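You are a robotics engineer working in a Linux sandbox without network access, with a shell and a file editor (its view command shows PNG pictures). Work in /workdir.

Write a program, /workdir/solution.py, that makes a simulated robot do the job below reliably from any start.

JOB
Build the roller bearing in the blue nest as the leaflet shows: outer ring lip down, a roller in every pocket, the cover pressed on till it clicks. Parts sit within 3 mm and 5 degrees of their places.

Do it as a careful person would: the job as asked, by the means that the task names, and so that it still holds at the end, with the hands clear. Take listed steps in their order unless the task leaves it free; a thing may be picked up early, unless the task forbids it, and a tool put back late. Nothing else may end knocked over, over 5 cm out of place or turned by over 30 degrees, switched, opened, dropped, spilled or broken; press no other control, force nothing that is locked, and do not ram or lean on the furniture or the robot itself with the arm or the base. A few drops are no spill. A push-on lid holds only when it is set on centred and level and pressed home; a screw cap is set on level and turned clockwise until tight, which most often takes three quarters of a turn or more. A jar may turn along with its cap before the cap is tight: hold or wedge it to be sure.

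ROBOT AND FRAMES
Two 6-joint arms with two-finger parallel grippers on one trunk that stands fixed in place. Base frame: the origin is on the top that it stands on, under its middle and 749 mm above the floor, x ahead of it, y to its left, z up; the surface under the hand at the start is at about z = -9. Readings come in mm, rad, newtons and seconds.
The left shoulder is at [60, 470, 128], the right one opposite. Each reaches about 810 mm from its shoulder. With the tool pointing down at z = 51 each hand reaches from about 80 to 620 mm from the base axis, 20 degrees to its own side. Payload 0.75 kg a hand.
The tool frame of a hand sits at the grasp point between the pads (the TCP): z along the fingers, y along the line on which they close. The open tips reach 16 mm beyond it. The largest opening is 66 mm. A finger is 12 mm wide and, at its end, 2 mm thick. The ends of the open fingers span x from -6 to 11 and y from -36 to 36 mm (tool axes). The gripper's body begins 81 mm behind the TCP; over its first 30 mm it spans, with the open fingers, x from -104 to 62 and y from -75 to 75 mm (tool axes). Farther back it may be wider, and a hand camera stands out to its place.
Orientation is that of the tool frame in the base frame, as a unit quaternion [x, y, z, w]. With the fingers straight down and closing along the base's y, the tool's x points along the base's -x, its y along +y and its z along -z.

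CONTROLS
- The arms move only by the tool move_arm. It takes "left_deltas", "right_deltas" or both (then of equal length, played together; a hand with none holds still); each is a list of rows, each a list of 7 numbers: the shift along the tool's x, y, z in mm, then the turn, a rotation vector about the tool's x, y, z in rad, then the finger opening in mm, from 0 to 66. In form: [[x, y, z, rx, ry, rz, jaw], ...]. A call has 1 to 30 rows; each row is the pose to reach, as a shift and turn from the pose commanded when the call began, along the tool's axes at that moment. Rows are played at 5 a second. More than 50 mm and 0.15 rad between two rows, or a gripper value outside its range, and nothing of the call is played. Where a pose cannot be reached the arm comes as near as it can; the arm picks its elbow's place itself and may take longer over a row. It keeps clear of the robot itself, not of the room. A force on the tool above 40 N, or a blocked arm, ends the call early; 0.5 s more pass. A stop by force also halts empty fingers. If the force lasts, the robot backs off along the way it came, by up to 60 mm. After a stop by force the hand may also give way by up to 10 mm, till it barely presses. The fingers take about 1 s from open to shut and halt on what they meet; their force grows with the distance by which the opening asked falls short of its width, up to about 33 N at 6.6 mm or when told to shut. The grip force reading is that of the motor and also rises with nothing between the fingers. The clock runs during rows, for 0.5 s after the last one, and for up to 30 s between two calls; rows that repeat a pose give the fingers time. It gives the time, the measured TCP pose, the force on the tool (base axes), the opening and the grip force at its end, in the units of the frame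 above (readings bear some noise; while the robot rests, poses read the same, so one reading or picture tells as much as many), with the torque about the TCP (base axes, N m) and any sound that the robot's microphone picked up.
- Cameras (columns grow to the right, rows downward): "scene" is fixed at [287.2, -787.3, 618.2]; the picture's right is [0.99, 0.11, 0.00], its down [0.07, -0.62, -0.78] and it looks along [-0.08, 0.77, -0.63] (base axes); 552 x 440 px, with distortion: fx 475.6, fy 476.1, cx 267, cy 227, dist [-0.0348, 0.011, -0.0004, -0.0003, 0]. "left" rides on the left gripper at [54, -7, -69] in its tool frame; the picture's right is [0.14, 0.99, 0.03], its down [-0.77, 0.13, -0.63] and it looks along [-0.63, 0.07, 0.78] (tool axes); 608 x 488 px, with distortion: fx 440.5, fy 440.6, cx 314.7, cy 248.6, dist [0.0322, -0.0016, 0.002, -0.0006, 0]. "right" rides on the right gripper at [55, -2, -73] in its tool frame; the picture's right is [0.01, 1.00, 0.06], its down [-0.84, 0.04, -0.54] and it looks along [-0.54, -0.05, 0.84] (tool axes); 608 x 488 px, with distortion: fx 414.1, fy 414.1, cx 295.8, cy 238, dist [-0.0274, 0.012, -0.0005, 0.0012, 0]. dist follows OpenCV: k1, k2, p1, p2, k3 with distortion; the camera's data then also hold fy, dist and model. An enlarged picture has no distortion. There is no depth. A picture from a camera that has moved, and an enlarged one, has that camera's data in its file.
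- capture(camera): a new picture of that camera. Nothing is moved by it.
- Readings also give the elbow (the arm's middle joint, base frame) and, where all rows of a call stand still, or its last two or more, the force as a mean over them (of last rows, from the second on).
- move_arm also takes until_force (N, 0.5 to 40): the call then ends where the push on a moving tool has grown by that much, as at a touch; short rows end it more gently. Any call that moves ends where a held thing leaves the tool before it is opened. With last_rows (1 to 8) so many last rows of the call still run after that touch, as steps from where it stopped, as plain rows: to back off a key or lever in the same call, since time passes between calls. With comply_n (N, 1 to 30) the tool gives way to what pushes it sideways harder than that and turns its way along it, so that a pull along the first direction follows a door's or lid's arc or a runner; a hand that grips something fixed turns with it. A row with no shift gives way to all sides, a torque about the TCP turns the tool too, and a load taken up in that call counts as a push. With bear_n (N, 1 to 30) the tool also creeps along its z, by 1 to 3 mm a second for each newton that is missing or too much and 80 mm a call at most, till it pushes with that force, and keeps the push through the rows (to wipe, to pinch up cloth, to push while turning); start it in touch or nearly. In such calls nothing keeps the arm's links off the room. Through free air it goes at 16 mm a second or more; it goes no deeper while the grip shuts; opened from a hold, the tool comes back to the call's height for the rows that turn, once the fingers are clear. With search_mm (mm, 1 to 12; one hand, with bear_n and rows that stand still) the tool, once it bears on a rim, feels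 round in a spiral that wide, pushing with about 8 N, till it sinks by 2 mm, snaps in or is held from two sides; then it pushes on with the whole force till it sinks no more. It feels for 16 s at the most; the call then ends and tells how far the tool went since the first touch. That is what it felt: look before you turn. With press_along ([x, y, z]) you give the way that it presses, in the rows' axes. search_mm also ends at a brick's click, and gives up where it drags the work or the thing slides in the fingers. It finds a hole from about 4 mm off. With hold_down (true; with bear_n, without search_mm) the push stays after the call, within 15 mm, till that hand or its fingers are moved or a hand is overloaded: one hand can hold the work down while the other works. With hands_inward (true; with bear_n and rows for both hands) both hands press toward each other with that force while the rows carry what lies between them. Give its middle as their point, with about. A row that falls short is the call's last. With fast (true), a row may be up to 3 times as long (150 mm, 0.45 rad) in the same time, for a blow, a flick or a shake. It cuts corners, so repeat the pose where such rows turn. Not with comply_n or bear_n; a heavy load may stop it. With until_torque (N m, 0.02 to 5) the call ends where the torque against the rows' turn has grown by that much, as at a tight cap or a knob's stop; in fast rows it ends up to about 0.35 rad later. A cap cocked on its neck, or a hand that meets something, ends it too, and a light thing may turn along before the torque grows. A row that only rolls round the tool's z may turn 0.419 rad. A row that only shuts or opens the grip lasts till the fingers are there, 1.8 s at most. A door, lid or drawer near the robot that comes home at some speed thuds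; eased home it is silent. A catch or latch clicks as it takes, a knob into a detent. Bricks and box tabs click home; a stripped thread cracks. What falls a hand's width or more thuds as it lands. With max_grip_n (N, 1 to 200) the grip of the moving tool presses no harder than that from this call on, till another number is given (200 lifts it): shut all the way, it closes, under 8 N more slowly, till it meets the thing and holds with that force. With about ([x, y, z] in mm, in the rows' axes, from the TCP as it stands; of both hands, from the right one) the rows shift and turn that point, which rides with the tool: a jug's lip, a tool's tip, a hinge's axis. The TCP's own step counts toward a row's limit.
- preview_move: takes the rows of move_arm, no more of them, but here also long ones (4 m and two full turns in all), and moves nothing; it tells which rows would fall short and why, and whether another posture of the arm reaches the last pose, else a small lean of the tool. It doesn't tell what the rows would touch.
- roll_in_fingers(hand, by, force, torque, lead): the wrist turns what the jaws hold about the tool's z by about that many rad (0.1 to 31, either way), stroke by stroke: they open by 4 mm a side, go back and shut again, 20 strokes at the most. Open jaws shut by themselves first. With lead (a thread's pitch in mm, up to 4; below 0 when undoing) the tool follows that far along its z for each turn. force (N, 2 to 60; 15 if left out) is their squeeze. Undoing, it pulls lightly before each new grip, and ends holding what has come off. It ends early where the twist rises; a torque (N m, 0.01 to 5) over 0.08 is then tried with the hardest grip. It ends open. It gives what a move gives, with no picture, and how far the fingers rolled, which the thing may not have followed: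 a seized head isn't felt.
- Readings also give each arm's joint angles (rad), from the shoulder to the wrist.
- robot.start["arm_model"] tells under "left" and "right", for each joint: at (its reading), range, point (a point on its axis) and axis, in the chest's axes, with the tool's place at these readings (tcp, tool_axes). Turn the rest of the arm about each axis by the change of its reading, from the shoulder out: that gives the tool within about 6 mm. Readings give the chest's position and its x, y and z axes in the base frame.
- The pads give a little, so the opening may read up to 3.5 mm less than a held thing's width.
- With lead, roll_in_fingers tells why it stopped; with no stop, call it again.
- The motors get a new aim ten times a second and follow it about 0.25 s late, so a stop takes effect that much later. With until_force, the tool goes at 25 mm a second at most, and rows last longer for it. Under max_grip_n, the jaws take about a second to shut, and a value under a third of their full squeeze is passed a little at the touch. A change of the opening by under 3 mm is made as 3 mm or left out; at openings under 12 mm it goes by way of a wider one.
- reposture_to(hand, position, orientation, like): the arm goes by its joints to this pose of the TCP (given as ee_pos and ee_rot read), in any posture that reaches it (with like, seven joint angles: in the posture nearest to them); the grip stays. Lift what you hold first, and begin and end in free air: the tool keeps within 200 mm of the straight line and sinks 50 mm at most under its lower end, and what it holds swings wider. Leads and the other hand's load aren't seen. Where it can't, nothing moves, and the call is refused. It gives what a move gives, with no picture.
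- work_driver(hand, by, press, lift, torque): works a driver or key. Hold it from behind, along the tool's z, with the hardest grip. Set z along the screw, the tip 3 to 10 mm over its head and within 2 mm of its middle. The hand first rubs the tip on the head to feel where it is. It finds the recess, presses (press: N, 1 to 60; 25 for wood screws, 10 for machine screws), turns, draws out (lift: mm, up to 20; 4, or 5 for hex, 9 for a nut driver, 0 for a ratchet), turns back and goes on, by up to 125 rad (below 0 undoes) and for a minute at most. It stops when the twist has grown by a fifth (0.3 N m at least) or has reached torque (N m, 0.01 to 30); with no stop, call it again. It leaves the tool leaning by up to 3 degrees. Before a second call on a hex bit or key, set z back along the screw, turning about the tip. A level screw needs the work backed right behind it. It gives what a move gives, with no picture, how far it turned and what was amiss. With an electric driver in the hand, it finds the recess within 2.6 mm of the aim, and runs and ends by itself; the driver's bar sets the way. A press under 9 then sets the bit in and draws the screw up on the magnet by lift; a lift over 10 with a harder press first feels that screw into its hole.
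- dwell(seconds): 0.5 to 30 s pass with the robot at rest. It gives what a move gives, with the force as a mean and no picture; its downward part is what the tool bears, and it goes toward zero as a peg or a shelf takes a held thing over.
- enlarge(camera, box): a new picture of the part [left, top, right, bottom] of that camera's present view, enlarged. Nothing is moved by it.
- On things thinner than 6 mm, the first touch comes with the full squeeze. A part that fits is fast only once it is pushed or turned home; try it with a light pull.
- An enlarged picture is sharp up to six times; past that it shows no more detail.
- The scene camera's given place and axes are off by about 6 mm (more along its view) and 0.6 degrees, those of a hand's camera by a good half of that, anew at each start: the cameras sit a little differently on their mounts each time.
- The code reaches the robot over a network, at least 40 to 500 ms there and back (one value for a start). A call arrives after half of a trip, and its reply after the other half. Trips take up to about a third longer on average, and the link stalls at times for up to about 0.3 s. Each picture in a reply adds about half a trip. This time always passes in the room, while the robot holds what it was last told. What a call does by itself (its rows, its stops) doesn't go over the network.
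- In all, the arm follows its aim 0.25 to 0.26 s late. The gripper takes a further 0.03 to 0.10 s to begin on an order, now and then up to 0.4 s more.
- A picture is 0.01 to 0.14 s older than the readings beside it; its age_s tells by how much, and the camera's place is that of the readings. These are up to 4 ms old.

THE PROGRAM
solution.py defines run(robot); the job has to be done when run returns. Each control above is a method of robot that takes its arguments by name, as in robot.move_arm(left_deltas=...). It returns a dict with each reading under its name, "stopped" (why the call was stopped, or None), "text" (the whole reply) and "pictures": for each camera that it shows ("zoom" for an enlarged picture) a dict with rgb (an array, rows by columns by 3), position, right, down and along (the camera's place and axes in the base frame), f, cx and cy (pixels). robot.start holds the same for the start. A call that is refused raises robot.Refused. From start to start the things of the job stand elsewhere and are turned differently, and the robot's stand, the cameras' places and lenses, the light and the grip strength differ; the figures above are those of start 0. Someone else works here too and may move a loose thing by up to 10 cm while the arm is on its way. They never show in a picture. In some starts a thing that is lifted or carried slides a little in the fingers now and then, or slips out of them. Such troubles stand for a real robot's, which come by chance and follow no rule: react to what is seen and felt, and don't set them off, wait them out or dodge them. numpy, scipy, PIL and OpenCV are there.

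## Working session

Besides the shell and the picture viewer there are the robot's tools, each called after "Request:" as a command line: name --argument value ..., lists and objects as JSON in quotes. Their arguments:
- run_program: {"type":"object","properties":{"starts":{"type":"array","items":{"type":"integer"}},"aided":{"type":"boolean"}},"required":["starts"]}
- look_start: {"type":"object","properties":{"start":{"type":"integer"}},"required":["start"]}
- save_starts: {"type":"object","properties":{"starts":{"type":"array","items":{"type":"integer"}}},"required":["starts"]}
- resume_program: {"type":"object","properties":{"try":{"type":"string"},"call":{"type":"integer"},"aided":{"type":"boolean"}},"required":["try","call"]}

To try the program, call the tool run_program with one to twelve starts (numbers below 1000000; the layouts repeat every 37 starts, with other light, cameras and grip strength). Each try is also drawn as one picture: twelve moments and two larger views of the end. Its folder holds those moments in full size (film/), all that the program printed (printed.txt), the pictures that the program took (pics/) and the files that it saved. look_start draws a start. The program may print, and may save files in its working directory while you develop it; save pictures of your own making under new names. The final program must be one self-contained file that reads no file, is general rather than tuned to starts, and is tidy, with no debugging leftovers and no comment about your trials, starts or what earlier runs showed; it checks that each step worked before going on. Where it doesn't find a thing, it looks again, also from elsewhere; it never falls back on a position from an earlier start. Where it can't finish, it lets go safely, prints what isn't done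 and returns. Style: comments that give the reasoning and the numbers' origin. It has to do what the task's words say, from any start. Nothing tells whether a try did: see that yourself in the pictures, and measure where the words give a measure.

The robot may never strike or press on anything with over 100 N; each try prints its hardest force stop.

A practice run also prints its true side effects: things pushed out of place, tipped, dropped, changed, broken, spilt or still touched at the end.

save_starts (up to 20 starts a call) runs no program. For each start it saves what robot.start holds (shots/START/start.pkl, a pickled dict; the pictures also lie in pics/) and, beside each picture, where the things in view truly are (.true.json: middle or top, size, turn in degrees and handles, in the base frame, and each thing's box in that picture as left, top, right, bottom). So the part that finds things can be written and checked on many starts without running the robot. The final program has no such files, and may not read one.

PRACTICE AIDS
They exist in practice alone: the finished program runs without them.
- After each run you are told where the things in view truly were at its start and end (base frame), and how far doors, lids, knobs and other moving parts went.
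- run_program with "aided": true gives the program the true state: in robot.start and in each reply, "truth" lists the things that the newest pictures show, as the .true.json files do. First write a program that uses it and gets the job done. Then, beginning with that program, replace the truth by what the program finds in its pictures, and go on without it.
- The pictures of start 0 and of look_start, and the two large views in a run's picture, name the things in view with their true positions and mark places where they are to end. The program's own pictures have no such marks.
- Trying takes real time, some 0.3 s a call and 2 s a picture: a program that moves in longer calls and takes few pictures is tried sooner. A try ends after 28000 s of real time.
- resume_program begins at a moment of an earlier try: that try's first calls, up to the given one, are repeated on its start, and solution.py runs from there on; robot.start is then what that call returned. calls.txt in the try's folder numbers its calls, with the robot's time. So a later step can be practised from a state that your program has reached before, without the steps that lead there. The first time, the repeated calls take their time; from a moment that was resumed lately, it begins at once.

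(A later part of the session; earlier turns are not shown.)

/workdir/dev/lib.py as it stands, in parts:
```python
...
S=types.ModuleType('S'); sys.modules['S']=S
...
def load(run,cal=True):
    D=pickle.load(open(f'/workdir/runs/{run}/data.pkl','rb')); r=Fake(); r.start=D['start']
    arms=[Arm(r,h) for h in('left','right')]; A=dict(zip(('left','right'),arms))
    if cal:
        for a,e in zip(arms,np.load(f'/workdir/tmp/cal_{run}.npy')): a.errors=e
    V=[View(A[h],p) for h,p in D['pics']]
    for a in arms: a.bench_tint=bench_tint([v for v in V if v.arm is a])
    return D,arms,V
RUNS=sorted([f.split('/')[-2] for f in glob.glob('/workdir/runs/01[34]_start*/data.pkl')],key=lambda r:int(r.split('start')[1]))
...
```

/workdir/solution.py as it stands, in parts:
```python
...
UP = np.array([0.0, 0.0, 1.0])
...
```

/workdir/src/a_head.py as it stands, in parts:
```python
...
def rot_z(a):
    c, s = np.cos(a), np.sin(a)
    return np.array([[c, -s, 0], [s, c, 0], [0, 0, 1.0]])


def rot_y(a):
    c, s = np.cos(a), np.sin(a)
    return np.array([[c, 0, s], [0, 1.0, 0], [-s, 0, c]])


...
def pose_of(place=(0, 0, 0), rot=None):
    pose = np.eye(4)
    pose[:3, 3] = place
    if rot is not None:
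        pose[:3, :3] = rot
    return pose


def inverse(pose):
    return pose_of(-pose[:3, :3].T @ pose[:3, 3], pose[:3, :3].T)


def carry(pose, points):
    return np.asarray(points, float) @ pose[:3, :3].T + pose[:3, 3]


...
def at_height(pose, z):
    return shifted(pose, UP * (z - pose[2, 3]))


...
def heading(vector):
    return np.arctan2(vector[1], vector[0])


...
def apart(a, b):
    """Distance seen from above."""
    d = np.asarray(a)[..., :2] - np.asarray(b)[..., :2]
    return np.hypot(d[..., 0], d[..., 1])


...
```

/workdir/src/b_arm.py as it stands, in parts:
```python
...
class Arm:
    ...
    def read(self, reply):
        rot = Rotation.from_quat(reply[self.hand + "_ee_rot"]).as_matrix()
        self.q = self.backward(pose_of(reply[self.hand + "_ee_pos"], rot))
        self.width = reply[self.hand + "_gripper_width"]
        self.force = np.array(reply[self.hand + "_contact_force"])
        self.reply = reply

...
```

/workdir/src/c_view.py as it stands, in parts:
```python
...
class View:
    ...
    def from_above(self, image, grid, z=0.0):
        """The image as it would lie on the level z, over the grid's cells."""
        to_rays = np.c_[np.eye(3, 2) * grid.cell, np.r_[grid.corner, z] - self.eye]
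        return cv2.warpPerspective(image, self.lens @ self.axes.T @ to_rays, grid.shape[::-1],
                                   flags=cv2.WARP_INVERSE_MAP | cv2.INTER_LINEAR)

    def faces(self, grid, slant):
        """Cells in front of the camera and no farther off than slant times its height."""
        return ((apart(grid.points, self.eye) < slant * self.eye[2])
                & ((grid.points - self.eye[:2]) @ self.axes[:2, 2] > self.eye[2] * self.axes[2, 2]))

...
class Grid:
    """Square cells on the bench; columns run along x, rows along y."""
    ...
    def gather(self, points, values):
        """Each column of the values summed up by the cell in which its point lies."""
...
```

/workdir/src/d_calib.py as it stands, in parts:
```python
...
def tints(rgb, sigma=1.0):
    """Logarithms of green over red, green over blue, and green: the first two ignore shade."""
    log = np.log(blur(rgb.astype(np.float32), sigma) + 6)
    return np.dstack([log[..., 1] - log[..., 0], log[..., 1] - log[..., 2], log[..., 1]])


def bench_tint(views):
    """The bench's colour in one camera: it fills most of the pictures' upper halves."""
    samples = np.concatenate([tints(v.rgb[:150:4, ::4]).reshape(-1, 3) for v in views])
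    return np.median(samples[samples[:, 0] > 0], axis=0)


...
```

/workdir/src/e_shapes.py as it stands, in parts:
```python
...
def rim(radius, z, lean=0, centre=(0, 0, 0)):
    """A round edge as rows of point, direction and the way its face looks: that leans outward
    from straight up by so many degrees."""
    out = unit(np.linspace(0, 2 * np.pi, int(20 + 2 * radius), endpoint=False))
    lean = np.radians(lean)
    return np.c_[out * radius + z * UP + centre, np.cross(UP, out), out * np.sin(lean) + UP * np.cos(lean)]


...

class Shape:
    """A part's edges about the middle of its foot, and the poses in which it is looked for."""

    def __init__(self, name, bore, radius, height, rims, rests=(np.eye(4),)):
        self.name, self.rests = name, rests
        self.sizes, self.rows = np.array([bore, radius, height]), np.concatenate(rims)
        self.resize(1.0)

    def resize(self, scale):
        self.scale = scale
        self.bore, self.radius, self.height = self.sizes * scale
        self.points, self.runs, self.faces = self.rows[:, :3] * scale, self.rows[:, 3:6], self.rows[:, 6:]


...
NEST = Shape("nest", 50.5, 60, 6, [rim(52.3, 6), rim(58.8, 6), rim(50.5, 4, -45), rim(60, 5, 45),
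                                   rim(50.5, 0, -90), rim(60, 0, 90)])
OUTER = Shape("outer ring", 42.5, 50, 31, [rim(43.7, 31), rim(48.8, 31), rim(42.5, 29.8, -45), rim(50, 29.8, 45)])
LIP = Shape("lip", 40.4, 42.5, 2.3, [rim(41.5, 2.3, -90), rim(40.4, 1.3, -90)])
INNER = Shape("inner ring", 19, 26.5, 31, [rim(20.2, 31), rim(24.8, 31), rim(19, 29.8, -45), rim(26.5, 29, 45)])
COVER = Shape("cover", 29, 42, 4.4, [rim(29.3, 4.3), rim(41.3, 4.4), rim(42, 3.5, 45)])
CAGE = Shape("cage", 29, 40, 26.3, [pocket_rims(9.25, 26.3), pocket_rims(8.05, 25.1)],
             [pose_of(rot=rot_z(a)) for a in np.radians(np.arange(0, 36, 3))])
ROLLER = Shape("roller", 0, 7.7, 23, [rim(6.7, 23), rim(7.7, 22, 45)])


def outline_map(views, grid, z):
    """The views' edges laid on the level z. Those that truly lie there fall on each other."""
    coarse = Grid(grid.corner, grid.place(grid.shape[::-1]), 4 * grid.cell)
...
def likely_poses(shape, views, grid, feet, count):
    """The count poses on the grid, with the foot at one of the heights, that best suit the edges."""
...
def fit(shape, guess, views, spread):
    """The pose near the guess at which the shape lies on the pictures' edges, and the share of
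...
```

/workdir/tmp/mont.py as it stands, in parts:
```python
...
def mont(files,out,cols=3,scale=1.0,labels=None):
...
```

View /workdir/tmp/m1.png

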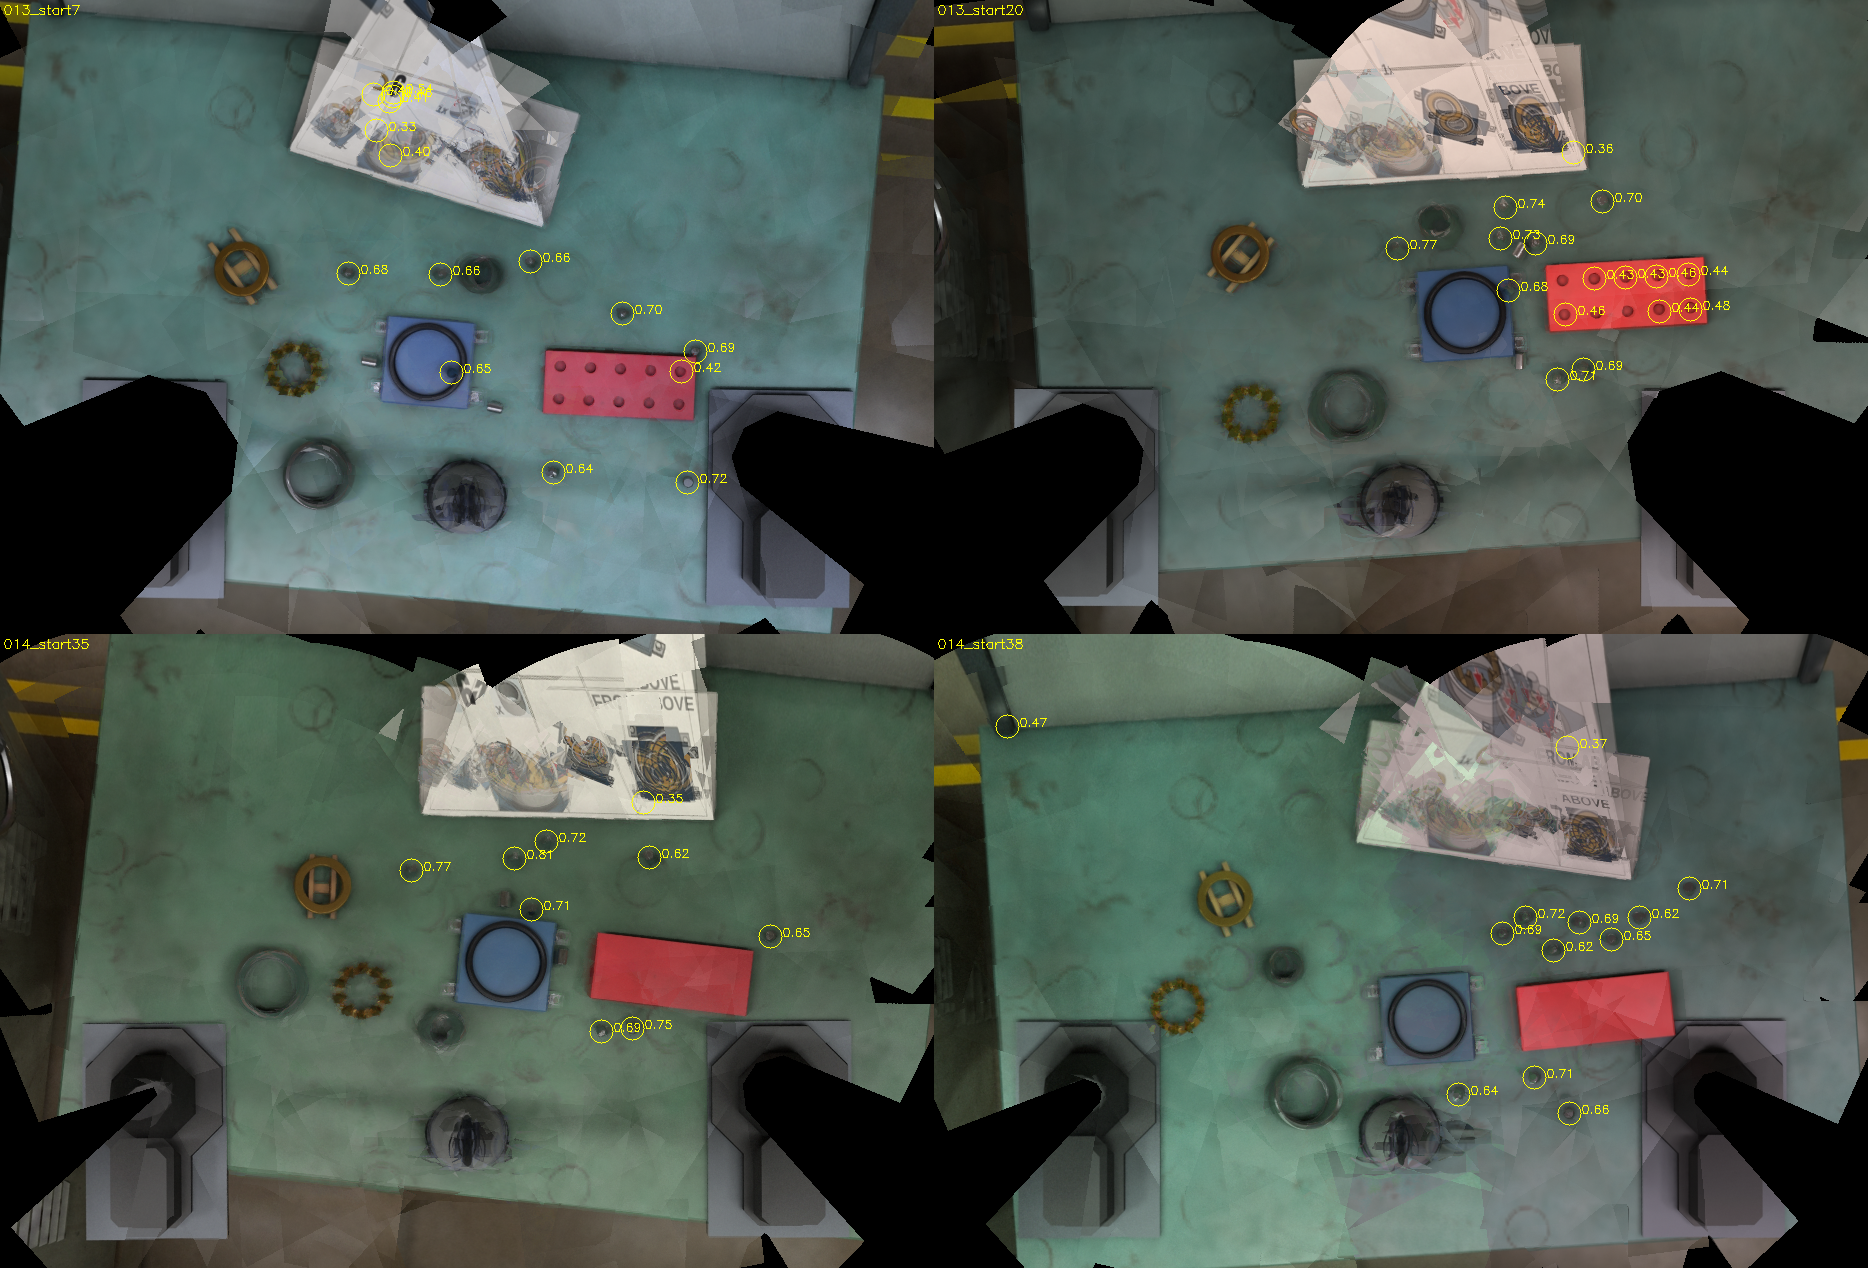

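```bash
cd /workdir && df -h . | tail -1; cat > tmp/det3.py <<'E'
import sys,os,warnings; sys.path[:0]=['/workdir/dev']; warnings.simplefilter('ignore')
from lib import *
def tint_map(views, grid, z):
    layers=[]
    for v in views:
        t=tints(v.rgb,.7); t[...,0]/=1; 
        t=t-v.arm.bench_tint
        layer=v.from_above(t.astype(np.float32),grid,z)
        layer[(v.from_above(v.clear,grid,z)==0)|~v.faces(grid,1.3)]=np.nan
        layers.append(layer)
    return np.nanmedian(layers,0)
ims=[];lab=[]
for run in [r for r in RUNS if r.split('start')[1] in sys.argv[1:]]:
    D,arms,V=load(run); print(run,[a.bench_tint.round(2) for a in arms])
    g=Grid((100,-400),(560,400),1.3); t=time.time(); M=np.nan_to_num(tint_map(V,g,13))
    for k,(lo,hi) in enumerate(((-.6,.1),(-.6,.6),(-1,1))):
        ims.append(cv2.applyColorMap((np.clip((M[...,k]-lo)/(hi-lo),0,1)*255).astype(np.uint8).T[::-1,::-1].copy(),cv2.COLORMAP_TURBO)); lab.append(run)
mont(ims,'/workdir/tmp/m1.png',3,labels=lab)
E
python3 tmp/det3.py 17 35 28 20
```

```text
/dev/vda        252G  3.5G   78G   5% /
013_start17 [array([0.23, 0.17, 4.74], dtype=float32), array([0.14, 0.27, 4.68], dtype=float32)]
013_start20 [array([0.18, 0.05, 4.57], dtype=float32), array([0.1 , 0.07, 4.64], dtype=float32)]
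013_start28 [array([0.11, 0.19, 4.78], dtype=float32), array([0.06, 0.23, 4.89], dtype=float32)]
014_start35 [array([0.18, 0.16, 4.69], dtype=float32), array([0.18, 0.16, 4.63], dtype=float32)]
```

View /workdir/tmp/m1.png

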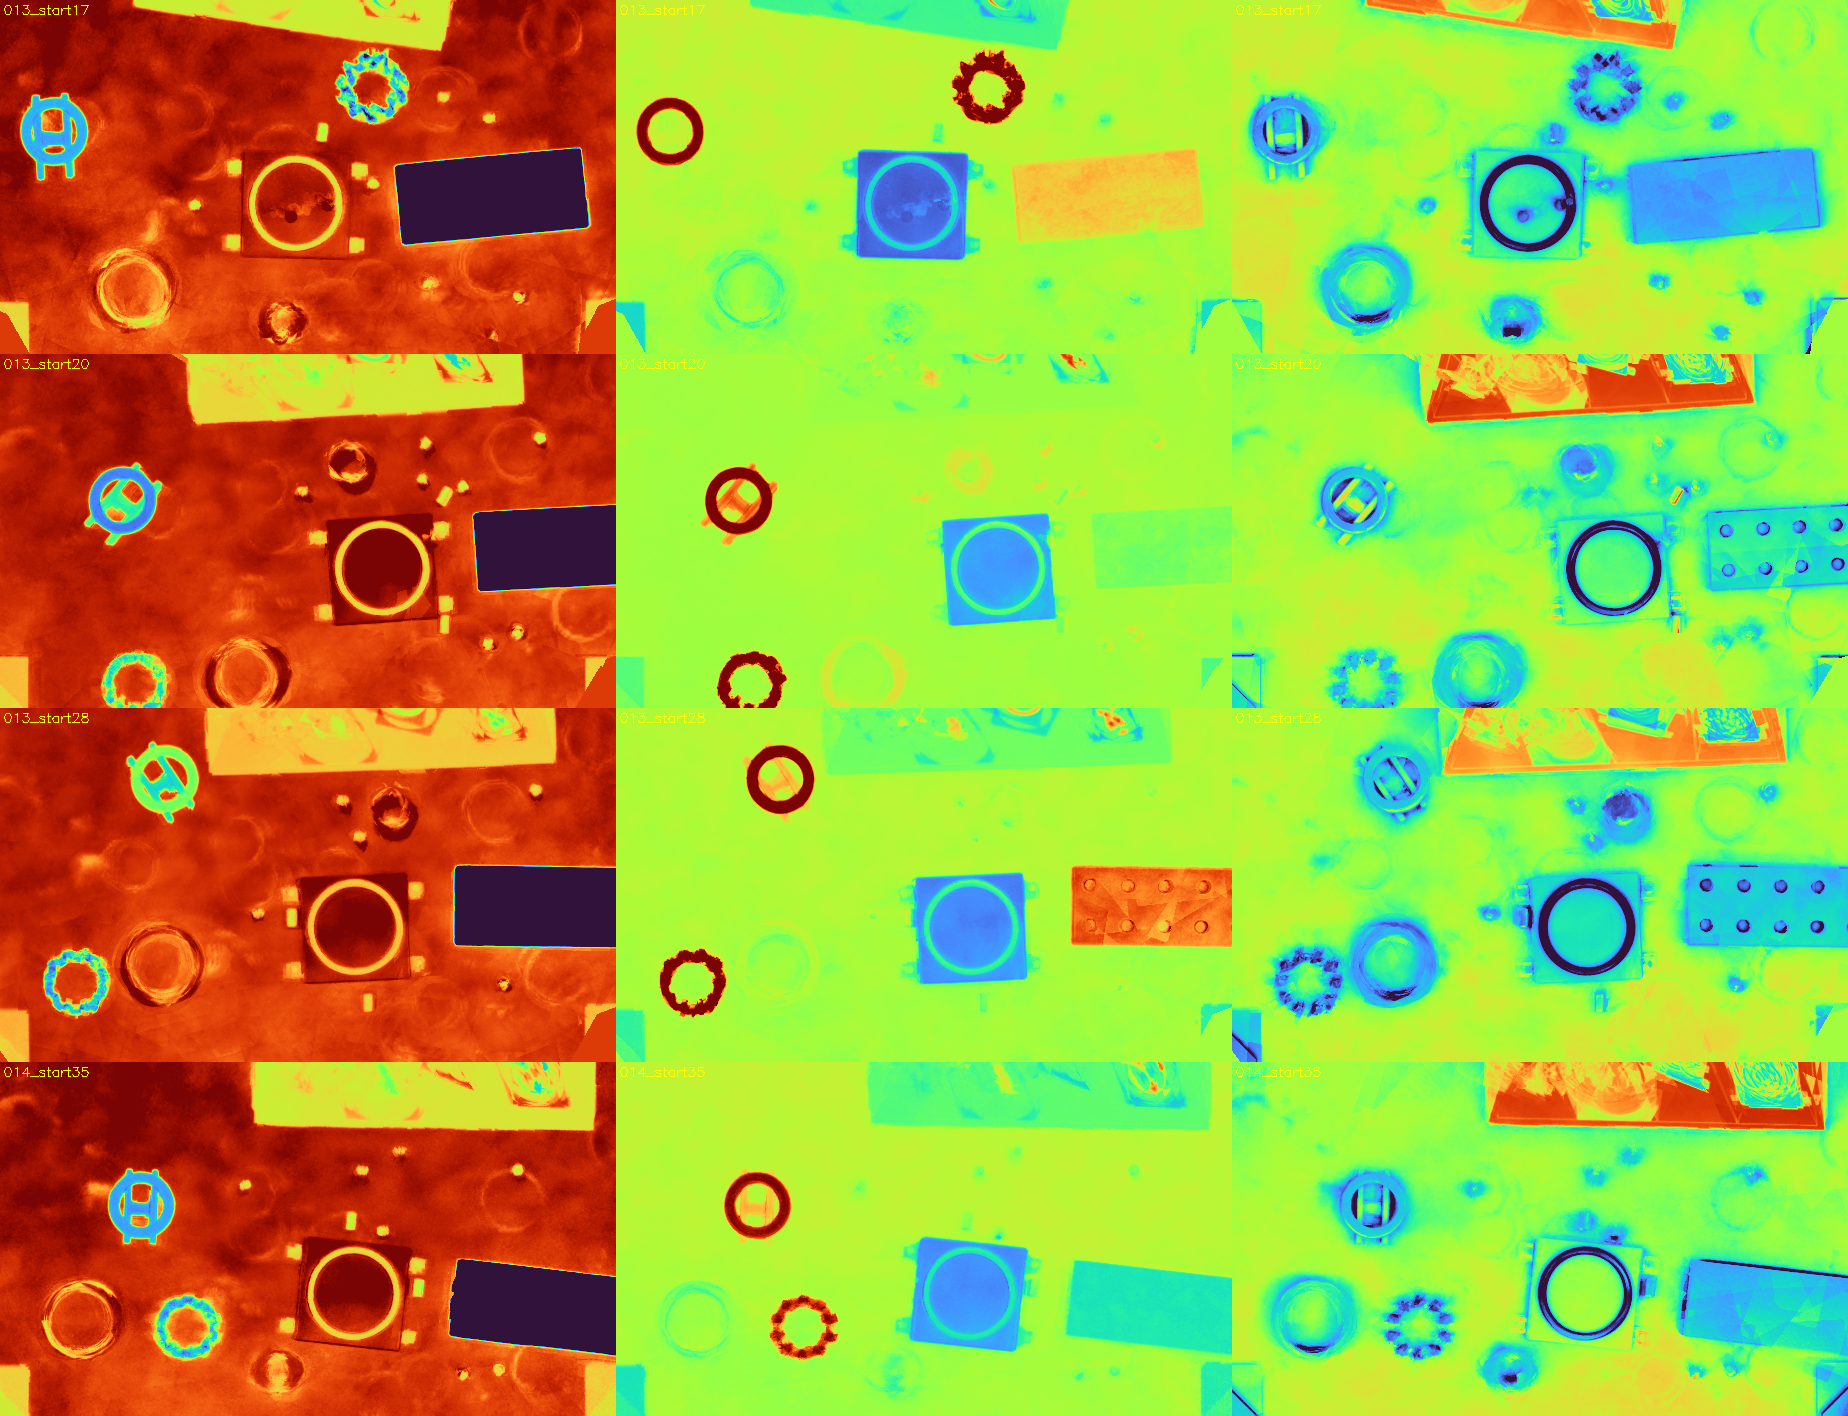

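```bash
cd /workdir && python3 - <<'E'
s=open('src/e_shapes.py').read()
s=s.replace('''ROLLER = Shape("roller", 0, 7.7, 23, [rim(6.7, 23), rim(7.7, 22, 45)])
''','''ROLLER = Shape("roller", 0, 7.7, 23, [rim(6.7, 23), rim(7.7, 22, 45)])
LYING = Shape("lying roller", 0, 11.5, 15.4, [laid(rim(r, s * z, 90 - s * lean), 7.7) for s in (-1, 1)
                                              for r, z, lean in ((6.7, 11.5, 45), (7.7, 10.5, 90))])
SHAPES = NEST, OUTER, LIP, INNER, COVER, CAGE, ROLLER, LYING
''').replace('''class Shape:''','''def laid(rows, z):
    """Edges turned so that their axis runs along x at the height z."""
    return rows @ np.kron(np.eye(3), rot_y(np.pi / 2).T) + np.r_[z * UP, np.zeros(6)]


class Shape:''')
s+='''
def tint_map(views, grid, z):
    """Colour against the bench's on the level z, as most of the views have it; 0 where unseen."""
    layers = np.full((len(views), *grid.shape, 3), np.inf, np.float32)
    for view, layer in zip(views, layers):
        seen = (view.from_above(view.clear, grid, z) > 0) & view.faces(grid, 1.3)
        layer[seen] = view.from_above(tints(view.rgb, .7), grid, z)[seen] - view.arm.bench_tint
    layers.sort(0)
    middle = np.take_along_axis(layers, np.isfinite(layers).sum(0, keepdims=True) // 2, 0)[0]
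    return np.nan_to_num(middle, posinf=0)


def likely_patches(image, grid, size, border, yaws, count=1):
    """Poses of rectangles of that size in which the image most exceeds its value on a border
    round them, and by how much."""
    reach = np.ceil((np.hypot(*size) / 2 + 1.5 * border) / grid.cell) * grid.cell
    stamp = Grid((-reach, -reach), (reach + .1, reach + .1), grid.cell)
    scores = []
    for yaw in yaws:
        outside = np.max(abs(stamp.points @ rot_z(yaw)[:2, :2]) - np.array(size) / 2, -1)
        core, whole = (np.clip(.5 + (margin - outside) / grid.cell, 0, 1) for margin in (0, border))
        scores.append(cv2.filter2D(image, -1, core / core.sum() - (whole - core) / (whole - core).sum()))
    best, which = np.max(scores, 0), np.argmax(scores, 0)
    peaks = sorted(zip(*np.nonzero(best == ndimage.maximum_filter(best, 9))), key=lambda p: -best[p])
    return [(pose_of((*grid.points[p], 0), rot_z(yaws[which[p]])), best[p]) for p in peaks[:count]]

'''
open('src/e_shapes.py','w').write(s)
s=open('src/c_view.py').read()
s+='''
def grid_round(place, reach, cell=1.0):
    return Grid(place[:2] - reach, place[:2] + reach, cell)

'''
open('src/c_view.py','w').write(s)
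E
cat > src/f_bench.py <<'E'

# ---------------------------------------------------------------- what stands on the bench

class Trouble(Exception):
    """A step did not turn out as it should."""


class Part:
    def __init__(self, shape, pose):
        self.shape, self.pose, self.fitted = shape, pose, False

    @property
    def place(self):
        return self.pose[:3, 3]

    def points(self):
        return carry(self.pose, self.shape.points[::2])


# How far a first guess at a part that stands on something may be off: mm in x, y, z, rad about them.
STANDING = (3, 3, 2, .001, .001, .1)


def sheet(xs, ys, z, gap=5):
    """Points all over a level rectangle."""
    spans = [np.linspace(low, high, int((high - low) / gap) + 2) for low, high in (xs, ys)]
    return np.stack(np.meshgrid(*spans, z), -1).reshape(-1, 3)


def column(centre, radius, low, high):
    return np.concatenate([rim(radius, z, 0, (*centre[:2], 0))[::5, :3] for z in np.arange(high, low, -20)])


def outside_box(points, low, high):
    """Distance from a box; below zero inside it."""
    beyond = np.maximum(low - points, points - high)
    return np.linalg.norm(np.maximum(beyond, 0), axis=-1) + np.minimum(beyond.max(-1), 0)


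def hand_clearance(tool, jaws, obstacles):
    """How far the fingers, between two openings, and the hand's body stay from the obstacles."""
    local = carry(inverse(tool), obstacles) - TIP
    local[:, 1] = abs(local[:, 1])
    back = np.clip(-local[:, 2:], 0, 70)
    fingers = outside_box(local, [-5, jaws[0] / 2, -90] + back * [-.27, .06, 0],
                          [5, jaws[1] / 2 + 1.5, 0] + back * [.27, .43, 0])
    # The fingers' rail, the camera, and the box on the other side, from the fingertips.
    boxes = np.array([[[-33, -78, -220], [28, 78, -85]], [[20, -22, -110], [66, 22, -78]],
                      [[-120, -30, -160], [0, 30, -102]]])
    lowest = carry(tool, TIP)[2] + np.min(boxes * tool[2, :3], 1).sum(1).min()
    return fingers.min(), min(lowest, *(outside_box(local, *box).min() for box in boxes))


class Bench:
    """Where the nest, the parts and everything in their way stand."""

    def __init__(self, arms, views):
        self.parts, self.rest = [], np.zeros((0, 3))
        self.whole = Grid((-160, -620), (640, 620), 1.0)
        self.nest = self.find_nest(views)
        scale, grid = NEST.scale, Grid((-160, -620), (700, 620), 2.0)
        tint = tint_map(views, grid, 13)
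        degrees = np.radians(np.arange(-90, 90))
        # The red holder is 230 by 96 mm and 15 high, the nest's plate 136 mm square.
        self.holder = likely_patches(np.float32(tint[..., 0] < -.7), grid, (230 * scale, 96 * scale), 10,
                                     degrees[::2])[0][0]
        near = grid_round(self.nest[:3, 3], 110, 2.0)
        self.nest[:3, :3] = likely_patches(np.clip(-tint_map(views, near, 11)[..., 1], .1, .3), near,
                                           (136 * scale,) * 2, 8, degrees[45:135])[0][0][:3, :3]
        # The leaflet, 424 mm wide, faces the robot from beyond the nest. Its lowest strip is
        # sought, as the rest rises, by 1.4 mm for each mm, and is smeared in the map.
        paper = np.clip(-tint[..., 0], .04, .14) * (tint[..., 0] > -.7) + np.clip(tint[..., 2], 0, .4) / 4
        self.leaflet = likely_patches(paper * (grid.points[..., 0] > 340), grid, (60, 424 * scale), 30,
                                      degrees[65:116])[0][0] @ pose_of((-40, 0, 0))
        self.tabs = carry(self.nest, [(x * scale, y * scale, -3) for x in (-48, 48) for y in (-78, 78)])
        page = sheet((0, 200), (-220 * scale, 220 * scale), 0, 8)
        self.fixed = np.concatenate([
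            carry(self.holder, sheet((-115, 115), (-48, 48), 15) * scale),
            carry(self.nest, np.r_[sheet((-68, 68), (-68, 68), 0, 4) * scale, NEST.points[::2]]),
            carry(self.leaflet, page + (1.4 * page[:, :1] + 5) * UP),
            *(sheet((-8, 8), (-8, 8), 0) + tab for tab in self.tabs),
            # The robot's own pole and the feet of its arms.
            column((0, 0), 55, 0, 55), column((0, 0), 38, 55, 400),
            *(column(a.shoulder, r, low, high) for a in arms for r, low, high in ((85, 0, 85), (55, 85, 200)))])
        self.take_stock(views, self.whole)

    def find_nest(self, views):
        """The nest's pose. Its black seat also gives the scale, which all parts share."""
        found = []
        for scale in (.96, 1, 1.04):
            NEST.resize(scale)
            found += [fit(NEST, p, views, STANDING) for p in likely_poses(NEST, views, self.whole, [12], 2)]
        pose, support = max(found, key=lambda f: f[1])
        scales, supports = np.arange(.92, 1.085, .01), []
        for scale in scales:
            NEST.resize(scale)
            supports.append(fit(NEST, pose, views, STANDING)[1])
        if max(supports) < .5:
            raise Trouble("the nest was not found")
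        for shape in SHAPES:
            shape.resize(np.average(scales, weights=np.maximum(np.array(supports) - .8 * max(supports), 0)))
        return fit(NEST, pose, views, STANDING)[0]

    def loose(self, *shapes):
        return [p for p in self.parts if p.shape in shapes and not p.fitted]

    def lacking(self, shape):
        kinds, wanted = ((ROLLER, LYING), 10) if shape in (ROLLER, LYING) else ((shape,), 1)
        return wanted - sum(p.shape in kinds for p in self.parts)

    def vacant(self, place, radius):
        """False where something else is known to be, whose edges a part could be mistaken in."""
        x, y, _ = carry(inverse(self.leaflet), place)
        return (not (x > -radius and abs(y) < 225 + x / 2) and apart(place, (0, 0)) > 50 + radius
                and all(not p.shape.bore + 3 - radius < apart(place, p.place) < p.shape.radius + radius - 5
                        and not (p.shape is ROLLER and apart(place, p.place) < 12) for p in self.parts))

    def take_stock(self, views, grid):
        """Finds the loose parts on the grid anew."""
        low, high = grid.points[0, 0] + 10, grid.points[-1, -1] - 10
        self.parts = [p for p in self.parts if p.fitted or outside_box(p.place[:2], low, high) > -p.shape.radius]
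        # Heights of the bench, the nest's tabs, a hole of the holder, the nest or rest, the holder.
        for shape, feet, least in ((OUTER, [0, 12], .45), (COVER, [0, 12], .5), (CAGE, [0, 12], .35),
                                   (INNER, [0, 12], .5), (ROLLER, [0, 4, 8, 12, 16], .5)):
            if self.lacking(shape):
                found = [fit(shape, pose, views, STANDING)
                         for pose in likely_poses(shape, views, grid, feet, 4 + 3 * self.lacking(shape))
                         if self.vacant(pose[:3, 3], shape.radius)]
                for pose, support in sorted(found, key=lambda f: -f[1]):
                    if (support > least and pose[2, 3] > -2 and self.lacking(shape)
                            and self.vacant(pose[:3, 3], shape.radius)):
                        self.parts.append(Part(shape, pose))
                        note('found', shape.name, pose[:3, 3], support)  #DBG
                        if shape is COVER:
                            self.find_rest(views, pose[:3, 3])
        if self.lacking(LYING):
            for pose, contrast in self.lying_poses(views, grid, 30):
                if self.lacking(LYING) and self.vacant(pose[:3, 3], 11):
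                    self.parts.append(Part(LYING, pose))
                    note('found lying', pose[:3, 3], np.degrees(heading(pose[:3, 0])), contrast)  #DBG

    def lying_poses(self, views, grid, count):
        """A lying roller mirrors the ceiling in a band of 21 by 10 mm, less green than the bench."""
        pale = np.clip(-tint_map(views, grid, 13)[..., 0], -.05, .25)
        return [(pose, contrast) for pose, contrast
                in likely_patches(pale, grid, (21, 10), 4, np.radians(np.arange(0, 180, 6)), count)
                if contrast > .05 and apart(np.r_[self.rest, self.fixed], pose[:3, 3]).min() > 5]

    def find_rest(self, views, place):
        """The two wooden rails under the cover: 104 mm long, 8 wide, 44 over both."""
        grid = grid_round(place, 90)
        wood = np.float32(tint_map(views, grid, 12)[..., 0] < -.17)
        wood[abs(apart(grid.points, place) - 35.5 * COVER.scale) < 8] = .3
        rest = likely_patches(wood, grid, (104, 44), 8, np.radians(np.arange(0, 180, 3)))[0][0]
        self.rest = carry(rest, np.concatenate([sheet((-52, 52), (y - 4, y + 4), 12, 3) for y in (-18, 18)]))

    def obstacles(self, place, reach, *spared):
        """Points on all that stands within reach of the place."""
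        # The wall behind the bench is 62 cm off or more, and well behind the farthest part.
        wall = sheet((0, 400), (-600, 600), max(620, *(p.place[0] + 100 for p in self.parts), 0), 25)[:, ::-1]
        points = np.concatenate([self.fixed, self.rest, wall] + [p.points() for p in self.parts if p not in spared])
        return np.r_[points[apart(points, place) < reach], [-1e3 * UP]]

E
cat >> dev/lib.py <<'E'
def note(*a): print(*[np.round(x,2).tolist() if isinstance(x,(np.ndarray,float,np.floating)) else x for x in a])
S.note=lambda *a:None
E
cat > tmp/det4.py <<'E'
import sys,os,warnings; sys.path[:0]=['/workdir/dev']; warnings.simplefilter('ignore')
from lib import *
for run in [r for r in RUNS if r.split('start')[1] in sys.argv[1:]]:
    D,arms,V=load(run); t=time.time(); B=Bench(arms,V); t=time.time()-t
    keep=B.parts; B.parts=[p for p in keep if p.shape is not LYING]
    L=[(p,c) for p,c in B.lying_poses(V,B.whole,40) if B.vacant(p[:3,3],11)]; B.parts=keep
    print(run,'%.0fs'%t,[B.lacking(s) for s in (OUTER,CAGE,COVER,INNER,ROLLER)],len(B.loose(LYING)),['%d,%d,%d %.2f %.2f'%(*p[:2,3],np.degrees(heading(p[:3,0])),c,fit(LYING,p,V,STANDING)[1]) for p,c in L[:4]])
    g=Grid((-160,-560),(640,560),2.5); St=[]
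    for v in V:
        o=v.from_above(v.rgb,g,13).astype(np.float32); ok=(v.from_above(v.clear,g,13)>0)&v.faces(g,1.3); o[~ok]=np.nan; St.append(o)
    im=np.nan_to_num(np.nanmedian(St,0)).astype(np.uint8)
    m=g.gather(B.obstacles((0,0),2000),np.ones((len(B.obstacles((0,0),2000)),1)))[0]>0; im[m]=im[m]//2+[127,127,0]
    im=im.transpose(1,0,2)[::-1,::-1,::-1].copy(); cv2.imwrite(f'/workdir/tmp/b_{run}.png',im)
E
(python3 tmp/det4.py 0 1 5 6 7 12 13 16 17 > tmp/o1 2>&1 & python3 tmp/det4.py 20 22 24 28 31 33 34 35 38 > tmp/o2 2>&1; wait); cat tmp/o1 tmp/o2; python3 tmp/mont.py tmp/m1.png 4 1 tmp/b_*.png
```

```text
013_start0 13s [0, 0, 0, 0, 0] 0 ['410,619,0 0.18 0.08', '164,367,24 0.15 0.14', '380,246,24 0.13 0.14', '-156,475,138 0.13 0.09']
013_start1 13s [0, 0, 0, 0, 0] 0 ['264,619,0 0.20 0.05', '230,618,72 0.14 0.17', '127,614,108 0.12 0.26', '196,619,90 0.12 0.32']
013_start5 12s [0, 0, 0, 0, 0] 0 ['411,368,6 0.16 0.11', '467,379,18 0.11 0.06']
013_start6 12s [0, 0, 0, 0, 0] 0 ['377,249,138 0.16 0.28', '121,-620,0 0.14 0.02', '-160,22,90 0.12 0.07', '-160,16,90 0.12 0.07']
013_start7 16s [0, 0, 0, 0, 0] 2 ['399,348,42 0.19 0.12', '139,-42,78 0.19 0.54', '377,380,36 0.19 0.25', '208,147,78 0.18 0.48']
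013_start12 11s [0, 0, 0, 0, 0] 0 ['115,587,108 0.11 0.19']
013_start13 11s [0, 0, 0, 0, 0] 0 ['164,-566,78 0.12 0.14', '157,-592,72 0.11 0.27', '304,409,156 0.11 0.27', '163,-397,108 0.11 0.00']
013_start16 11s [0, 0, 0, 0, 0] 0 []
013_start17 16s [0, 0, 0, 0, 0] 1 ['336,347,6 0.17 0.24', '387,-19,174 0.17 0.62', '397,313,12 0.11 0.10', '163,408,72 0.11 0.00']
013_start20 17s [0, 0, 0, 0, 0] 2 ['319,254,132 0.15 0.12', '208,-178,0 0.14 0.51', '375,-177,144 0.13 0.53']
014_start22 14s [0, 0, 0, 0, 0] 0 ['421,619,0 0.17 0.06', '475,619,90 0.12 0.18', '-144,-591,48 0.12 0.18', '463,619,90 0.11 0.21']
014_start24 13s [0, 0, 0, 0, 0] 0 ['-144,-578,138 0.14 0.06', '-136,-577,48 0.14 0.03']
013_start28 17s [0, 0, 0, 0, 0] 2 ['287,21,0 0.15 0.46', '177,-78,0 0.11 0.50']
014_start31 12s [0, 0, 0, 0, 0] 0 ['607,619,0 0.14 0.01', '639,619,0 0.12 0.09', '518,240,48 0.11 0.07', '405,-18,90 0.11 0.10']
013_start33 14s [0, 0, 0, 0, 0] 1 ['405,-345,6 0.15 0.38']
014_start34 10s [0, 0, 0, 0, 0] 0 ['469,359,12 0.17 0.14', '486,324,36 0.14 0.21', '60,-619,90 0.13 0.18', '-73,-584,48 0.13 0.00']
014_start35 17s [0, 0, 0, 0, 0] 2 ['353,-56,174 0.17 0.65', '36,619,0 0.17 0.04', '266,-145,174 0.16 0.52', '90,619,90 0.11 0.31']
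014_start38 12s [0, 0, 0, 0, 0] 0 ['275,619,0 0.16 0.16', '281,619,0 0.16 0.27', '37,609,108 0.11 0.26', '-4,-100,90 0.11 0.17']
```

View /workdir/tmp/m1.png

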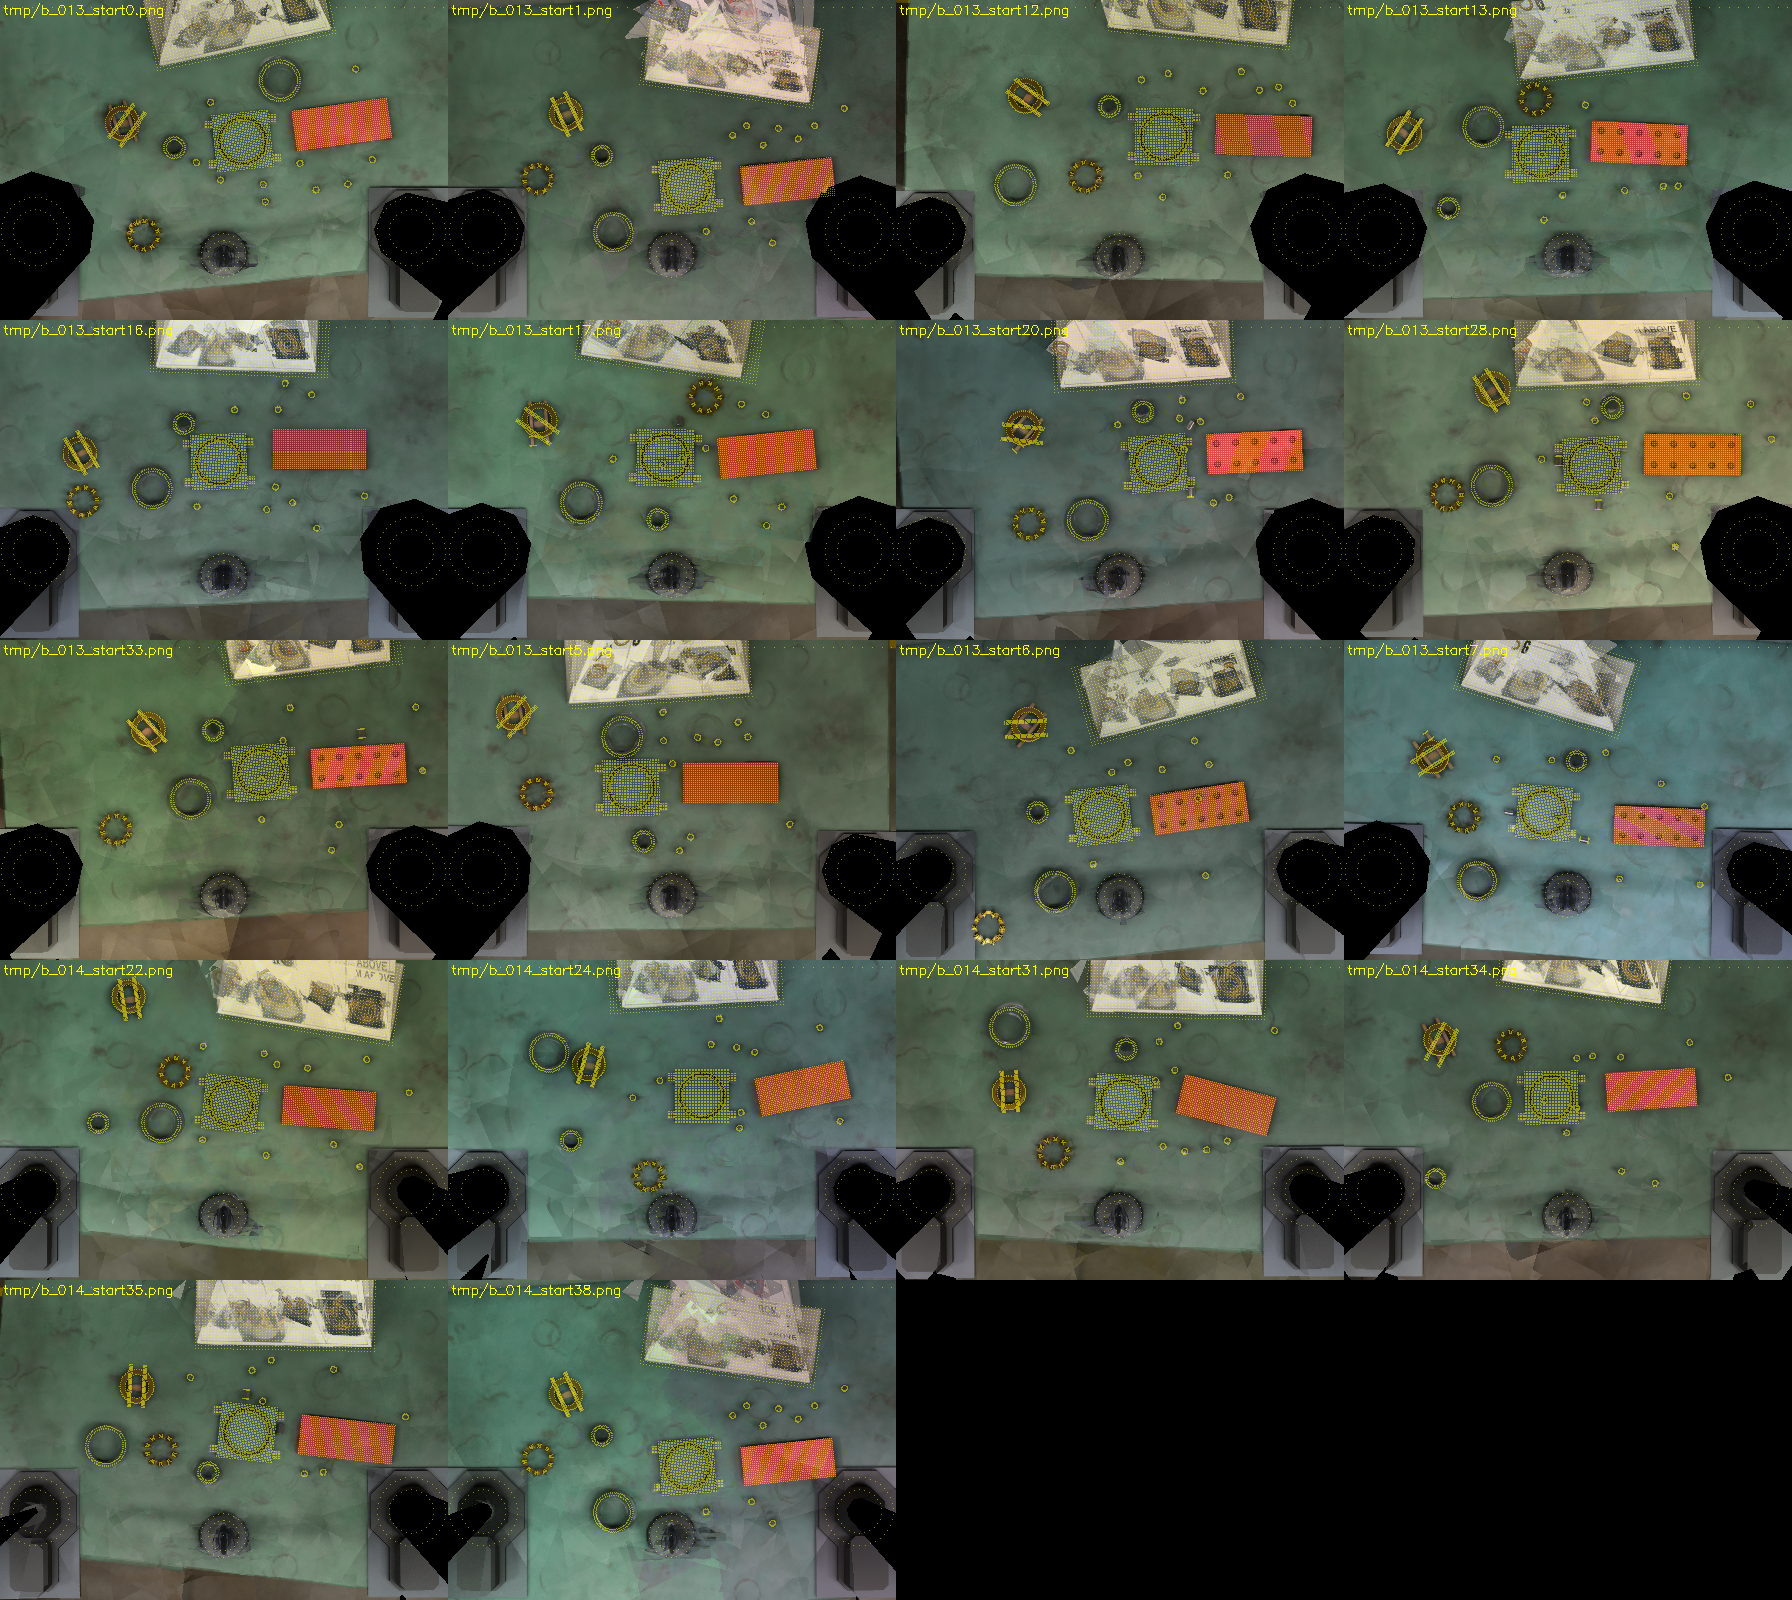

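```bash
cd /workdir && python3 - <<'E'
s=open('src/e_shapes.py').read()
s=s.replace('''def likely_patches(image, grid, size, border, yaws, count=1):
    """Poses of rectangles of that size in which the image most exceeds its value on a border
    round them, and by how much."""
    reach = np.ceil((np.hypot(*size) / 2 + 1.5 * border) / grid.cell) * grid.cell''','''def likely_patches(image, grid, size, border, yaws, count=1, split=0):
    """Poses of rectangles of that size (or pairs of them, split mm to either side) in which the
    image most exceeds its value on a border round them, and by how much."""
    reach = np.ceil((np.hypot(*size) / 2 + split + 1.5 * border) / grid.cell) * grid.cell''')
s=s.replace('''abs(stamp.points @ rot_z(yaw)[:2, :2]) - np.array(size) / 2, -1)''','''abs(abs(stamp.points @ rot_z(yaw)[:2, :2]) - [0, split]) - np.array(size) / 2, -1)''')
open('src/e_shapes.py','w').write(s)
s=open('src/f_bench.py').read()
s=s.replace('''likely_patches(wood, grid, (104, 44), 8, np.radians(np.arange(0, 180, 3)))''','''likely_patches(wood, grid, (104, 8), 5, np.radians(np.arange(0, 180, 3)), split=18)''')
s=s.replace('''            for pose, contrast in self.lying_poses(views, grid, 30):
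                if self.lacking(LYING) and self.vacant(pose[:3, 3], 11):
                    self.parts.append(Part(LYING, pose))
                    note('found lying', pose[:3, 3], np.degrees(heading(pose[:3, 0])), contrast)  #DBG
''','').replace('''        if self.lacking(LYING):
''','').replace('''(ROLLER, [0, 4, 8, 12, 16], .5)):''','''(ROLLER, [0, 4, 8, 12, 16], .5), (LYING, [0, 13], .34)):''')
s=s.replace('''for pose in likely_poses(shape, views, grid, feet, 4 + 3 * self.lacking(shape))''','''for pose in self.guesses(shape, views, grid, feet, 4 + 3 * self.lacking(shape))''')
a=s.index('    def lying_poses'); b=s.index('    def find_rest')
s=s[:a]+'''    def guesses(self, shape, views, grid, feet, count):
        if shape is not LYING:
            return likely_poses(shape, views, grid, feet, count)
        # A lying roller has few edges, but mirrors the ceiling in a band of 21 by 10 mm that is
        # less green than the bench.
        poses, others = [], cKDTree(np.r_[self.rest, self.fixed])
        for foot in feet:
            pale = np.clip(-tint_map(views, grid, foot + 13)[..., 0], -.05, .25)
            poses += [at_height(pose, foot) for pose, contrast
                      in likely_patches(pale, grid, (21, 10), 4, np.radians(np.arange(0, 180, 6)), 6 * count)
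                      if contrast > .05 and others.query(pose[:3, 3] + (foot + 8) * UP)[0] > 5]
        return poses

'''+s[b:]
open('src/f_bench.py','w').write(s)
s=open('tmp/det4.py').read()
s=s.replace("L=[(p,c) for p,c in B.lying_poses(V,B.whole,40) if B.vacant(p[:3,3],11)]","L=sorted([fit(LYING,p,V,STANDING) for p in B.guesses(LYING,V,B.whole,[0,13],7) if B.vacant(p[:3,3],11)],key=lambda f:-f[1])").replace("'%d,%d,%d %.2f %.2f'%(*p[:2,3],np.degrees(heading(p[:3,0])),c,fit(LYING,p,V,STANDING)[1])","'%d,%d,%d,%d %.2f'%(*p[:3,3],np.degrees(heading(p[:3,0])),c)").replace("L[:4]","L[:3]")
s=s[:s.index("    g=Grid")]+'''    g=grid_round(B.loose(COVER)[0].place,70,.6); St=[]
    for v in V:
        o=v.from_above(v.rgb,g,12).astype(np.float32); ok=(v.from_above(v.clear,g,13)>0)&v.faces(g,1.3); o[~ok]=np.nan; St.append(o)
    im=np.nan_to_num(np.nanmedian(St,0)).astype(np.uint8)
    m=g.gather(B.rest,np.ones((len(B.rest),1)))[0]>0; im[m]=255
    cv2.imwrite(f'/workdir/tmp/b_{run}.png',im[...,::-1])
'''
open('tmp/det4.py','w').write(s)
E
(python3 tmp/det4.py 0 1 5 6 7 12 13 16 17 > tmp/o1 2>&1 & python3 tmp/det4.py 20 22 24 28 31 33 34 35 38 > tmp/o2 2>&1; wait); cat tmp/o1 tmp/o2; python3 tmp/mont.py tmp/m1.png 6 1 tmp/b_*.png
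```

```text
013_start0 12s [0, 0, 0, 0, 0] 0 ['354,619,-1,93 0.42', '167,599,0,103 0.35', '298,-409,0,97 0.28']
013_start1 12s [0, 0, 0, 0, 0] 0 ['194,619,0,90 0.32', '260,619,13,93 0.27', '228,618,12,92 0.27']
013_start5 11s [0, 0, 0, 0, 0] 0 ['449,396,-1,10 0.22', '241,-36,5,0 0.21', '404,406,14,16 0.19']
013_start6 12s [0, 0, 0, 0, 0] 0 ['121,-621,12,93 0.33', '244,-608,13,94 0.31', '162,-620,0,93 0.26']
013_start7 18s [0, 0, 0, 0, 0] 2 ['137,-42,0,77 0.54', '207,146,-1,78 0.48', '635,-615,13,85 0.39']
013_start12 11s [0, 0, 0, 0, 0] 0 ['257,-473,12,178 0.41', '258,-475,0,178 0.38', '349,-253,-1,86 0.22']
013_start13 13s [0, 0, 0, 0, 0] 0 ['303,408,10,150 0.30', '304,409,4,147 0.27', '160,-592,0,79 0.27']
013_start16 13s [0, 0, 0, 0, 0] 0 ['356,-345,5,90 0.21', '360,-135,0,86 0.21', '270,-135,0,86 0.18']
013_start17 21s [0, 0, 0, 0, 0] 1 ['387,-18,0,173 0.62', '272,-359,10,2 0.16', '141,-351,13,4 0.15']
013_start20 19s [0, 0, 0, 0, 0] 2 ['374,-177,0,146 0.53', '207,-177,0,-3 0.51', '-68,-349,-4,90 0.43']
014_start22 12s [0, 0, 0, 0, 0] 0 ['299,-371,16,85 0.21', '540,235,-2,7 0.21', '464,620,-1,79 0.21']
014_start24 11s [0, 0, 0, 0, 0] 0 ['376,-420,3,101 0.18', '379,-420,0,105 0.18', '340,-219,0,94 0.18']
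013_start28 18s [0, 0, 0, 0, 0] 2 ['175,-78,0,1 0.50', '286,21,-1,0 0.46', '259,-427,11,1 0.35']
014_start31 12s [0, 0, 0, 0, 0] 0 ['290,-380,0,74 0.28', '290,-380,13,74 0.22', '206,-358,0,71 0.22']
013_start33 19s [0, 0, 0, 0, 0] 1 ['404,-344,-1,5 0.38', '285,-452,13,1 0.17', '369,-443,14,95 0.14']
014_start34 14s [0, 0, 0, 0, 0] 0 ['64,-618,13,86 0.32', '360,-308,5,92 0.27', '353,-105,0,92 0.22']
014_start35 22s [0, 0, 0, 0, 0] 2 ['352,-55,0,176 0.65', '265,-143,0,174 0.52', '42,619,11,88 0.34']
014_start38 11s [0, 0, 0, 0, 0] 0 ['246,619,11,95 0.31', '241,618,12,90 0.30', '232,-398,0,0 0.29']
```

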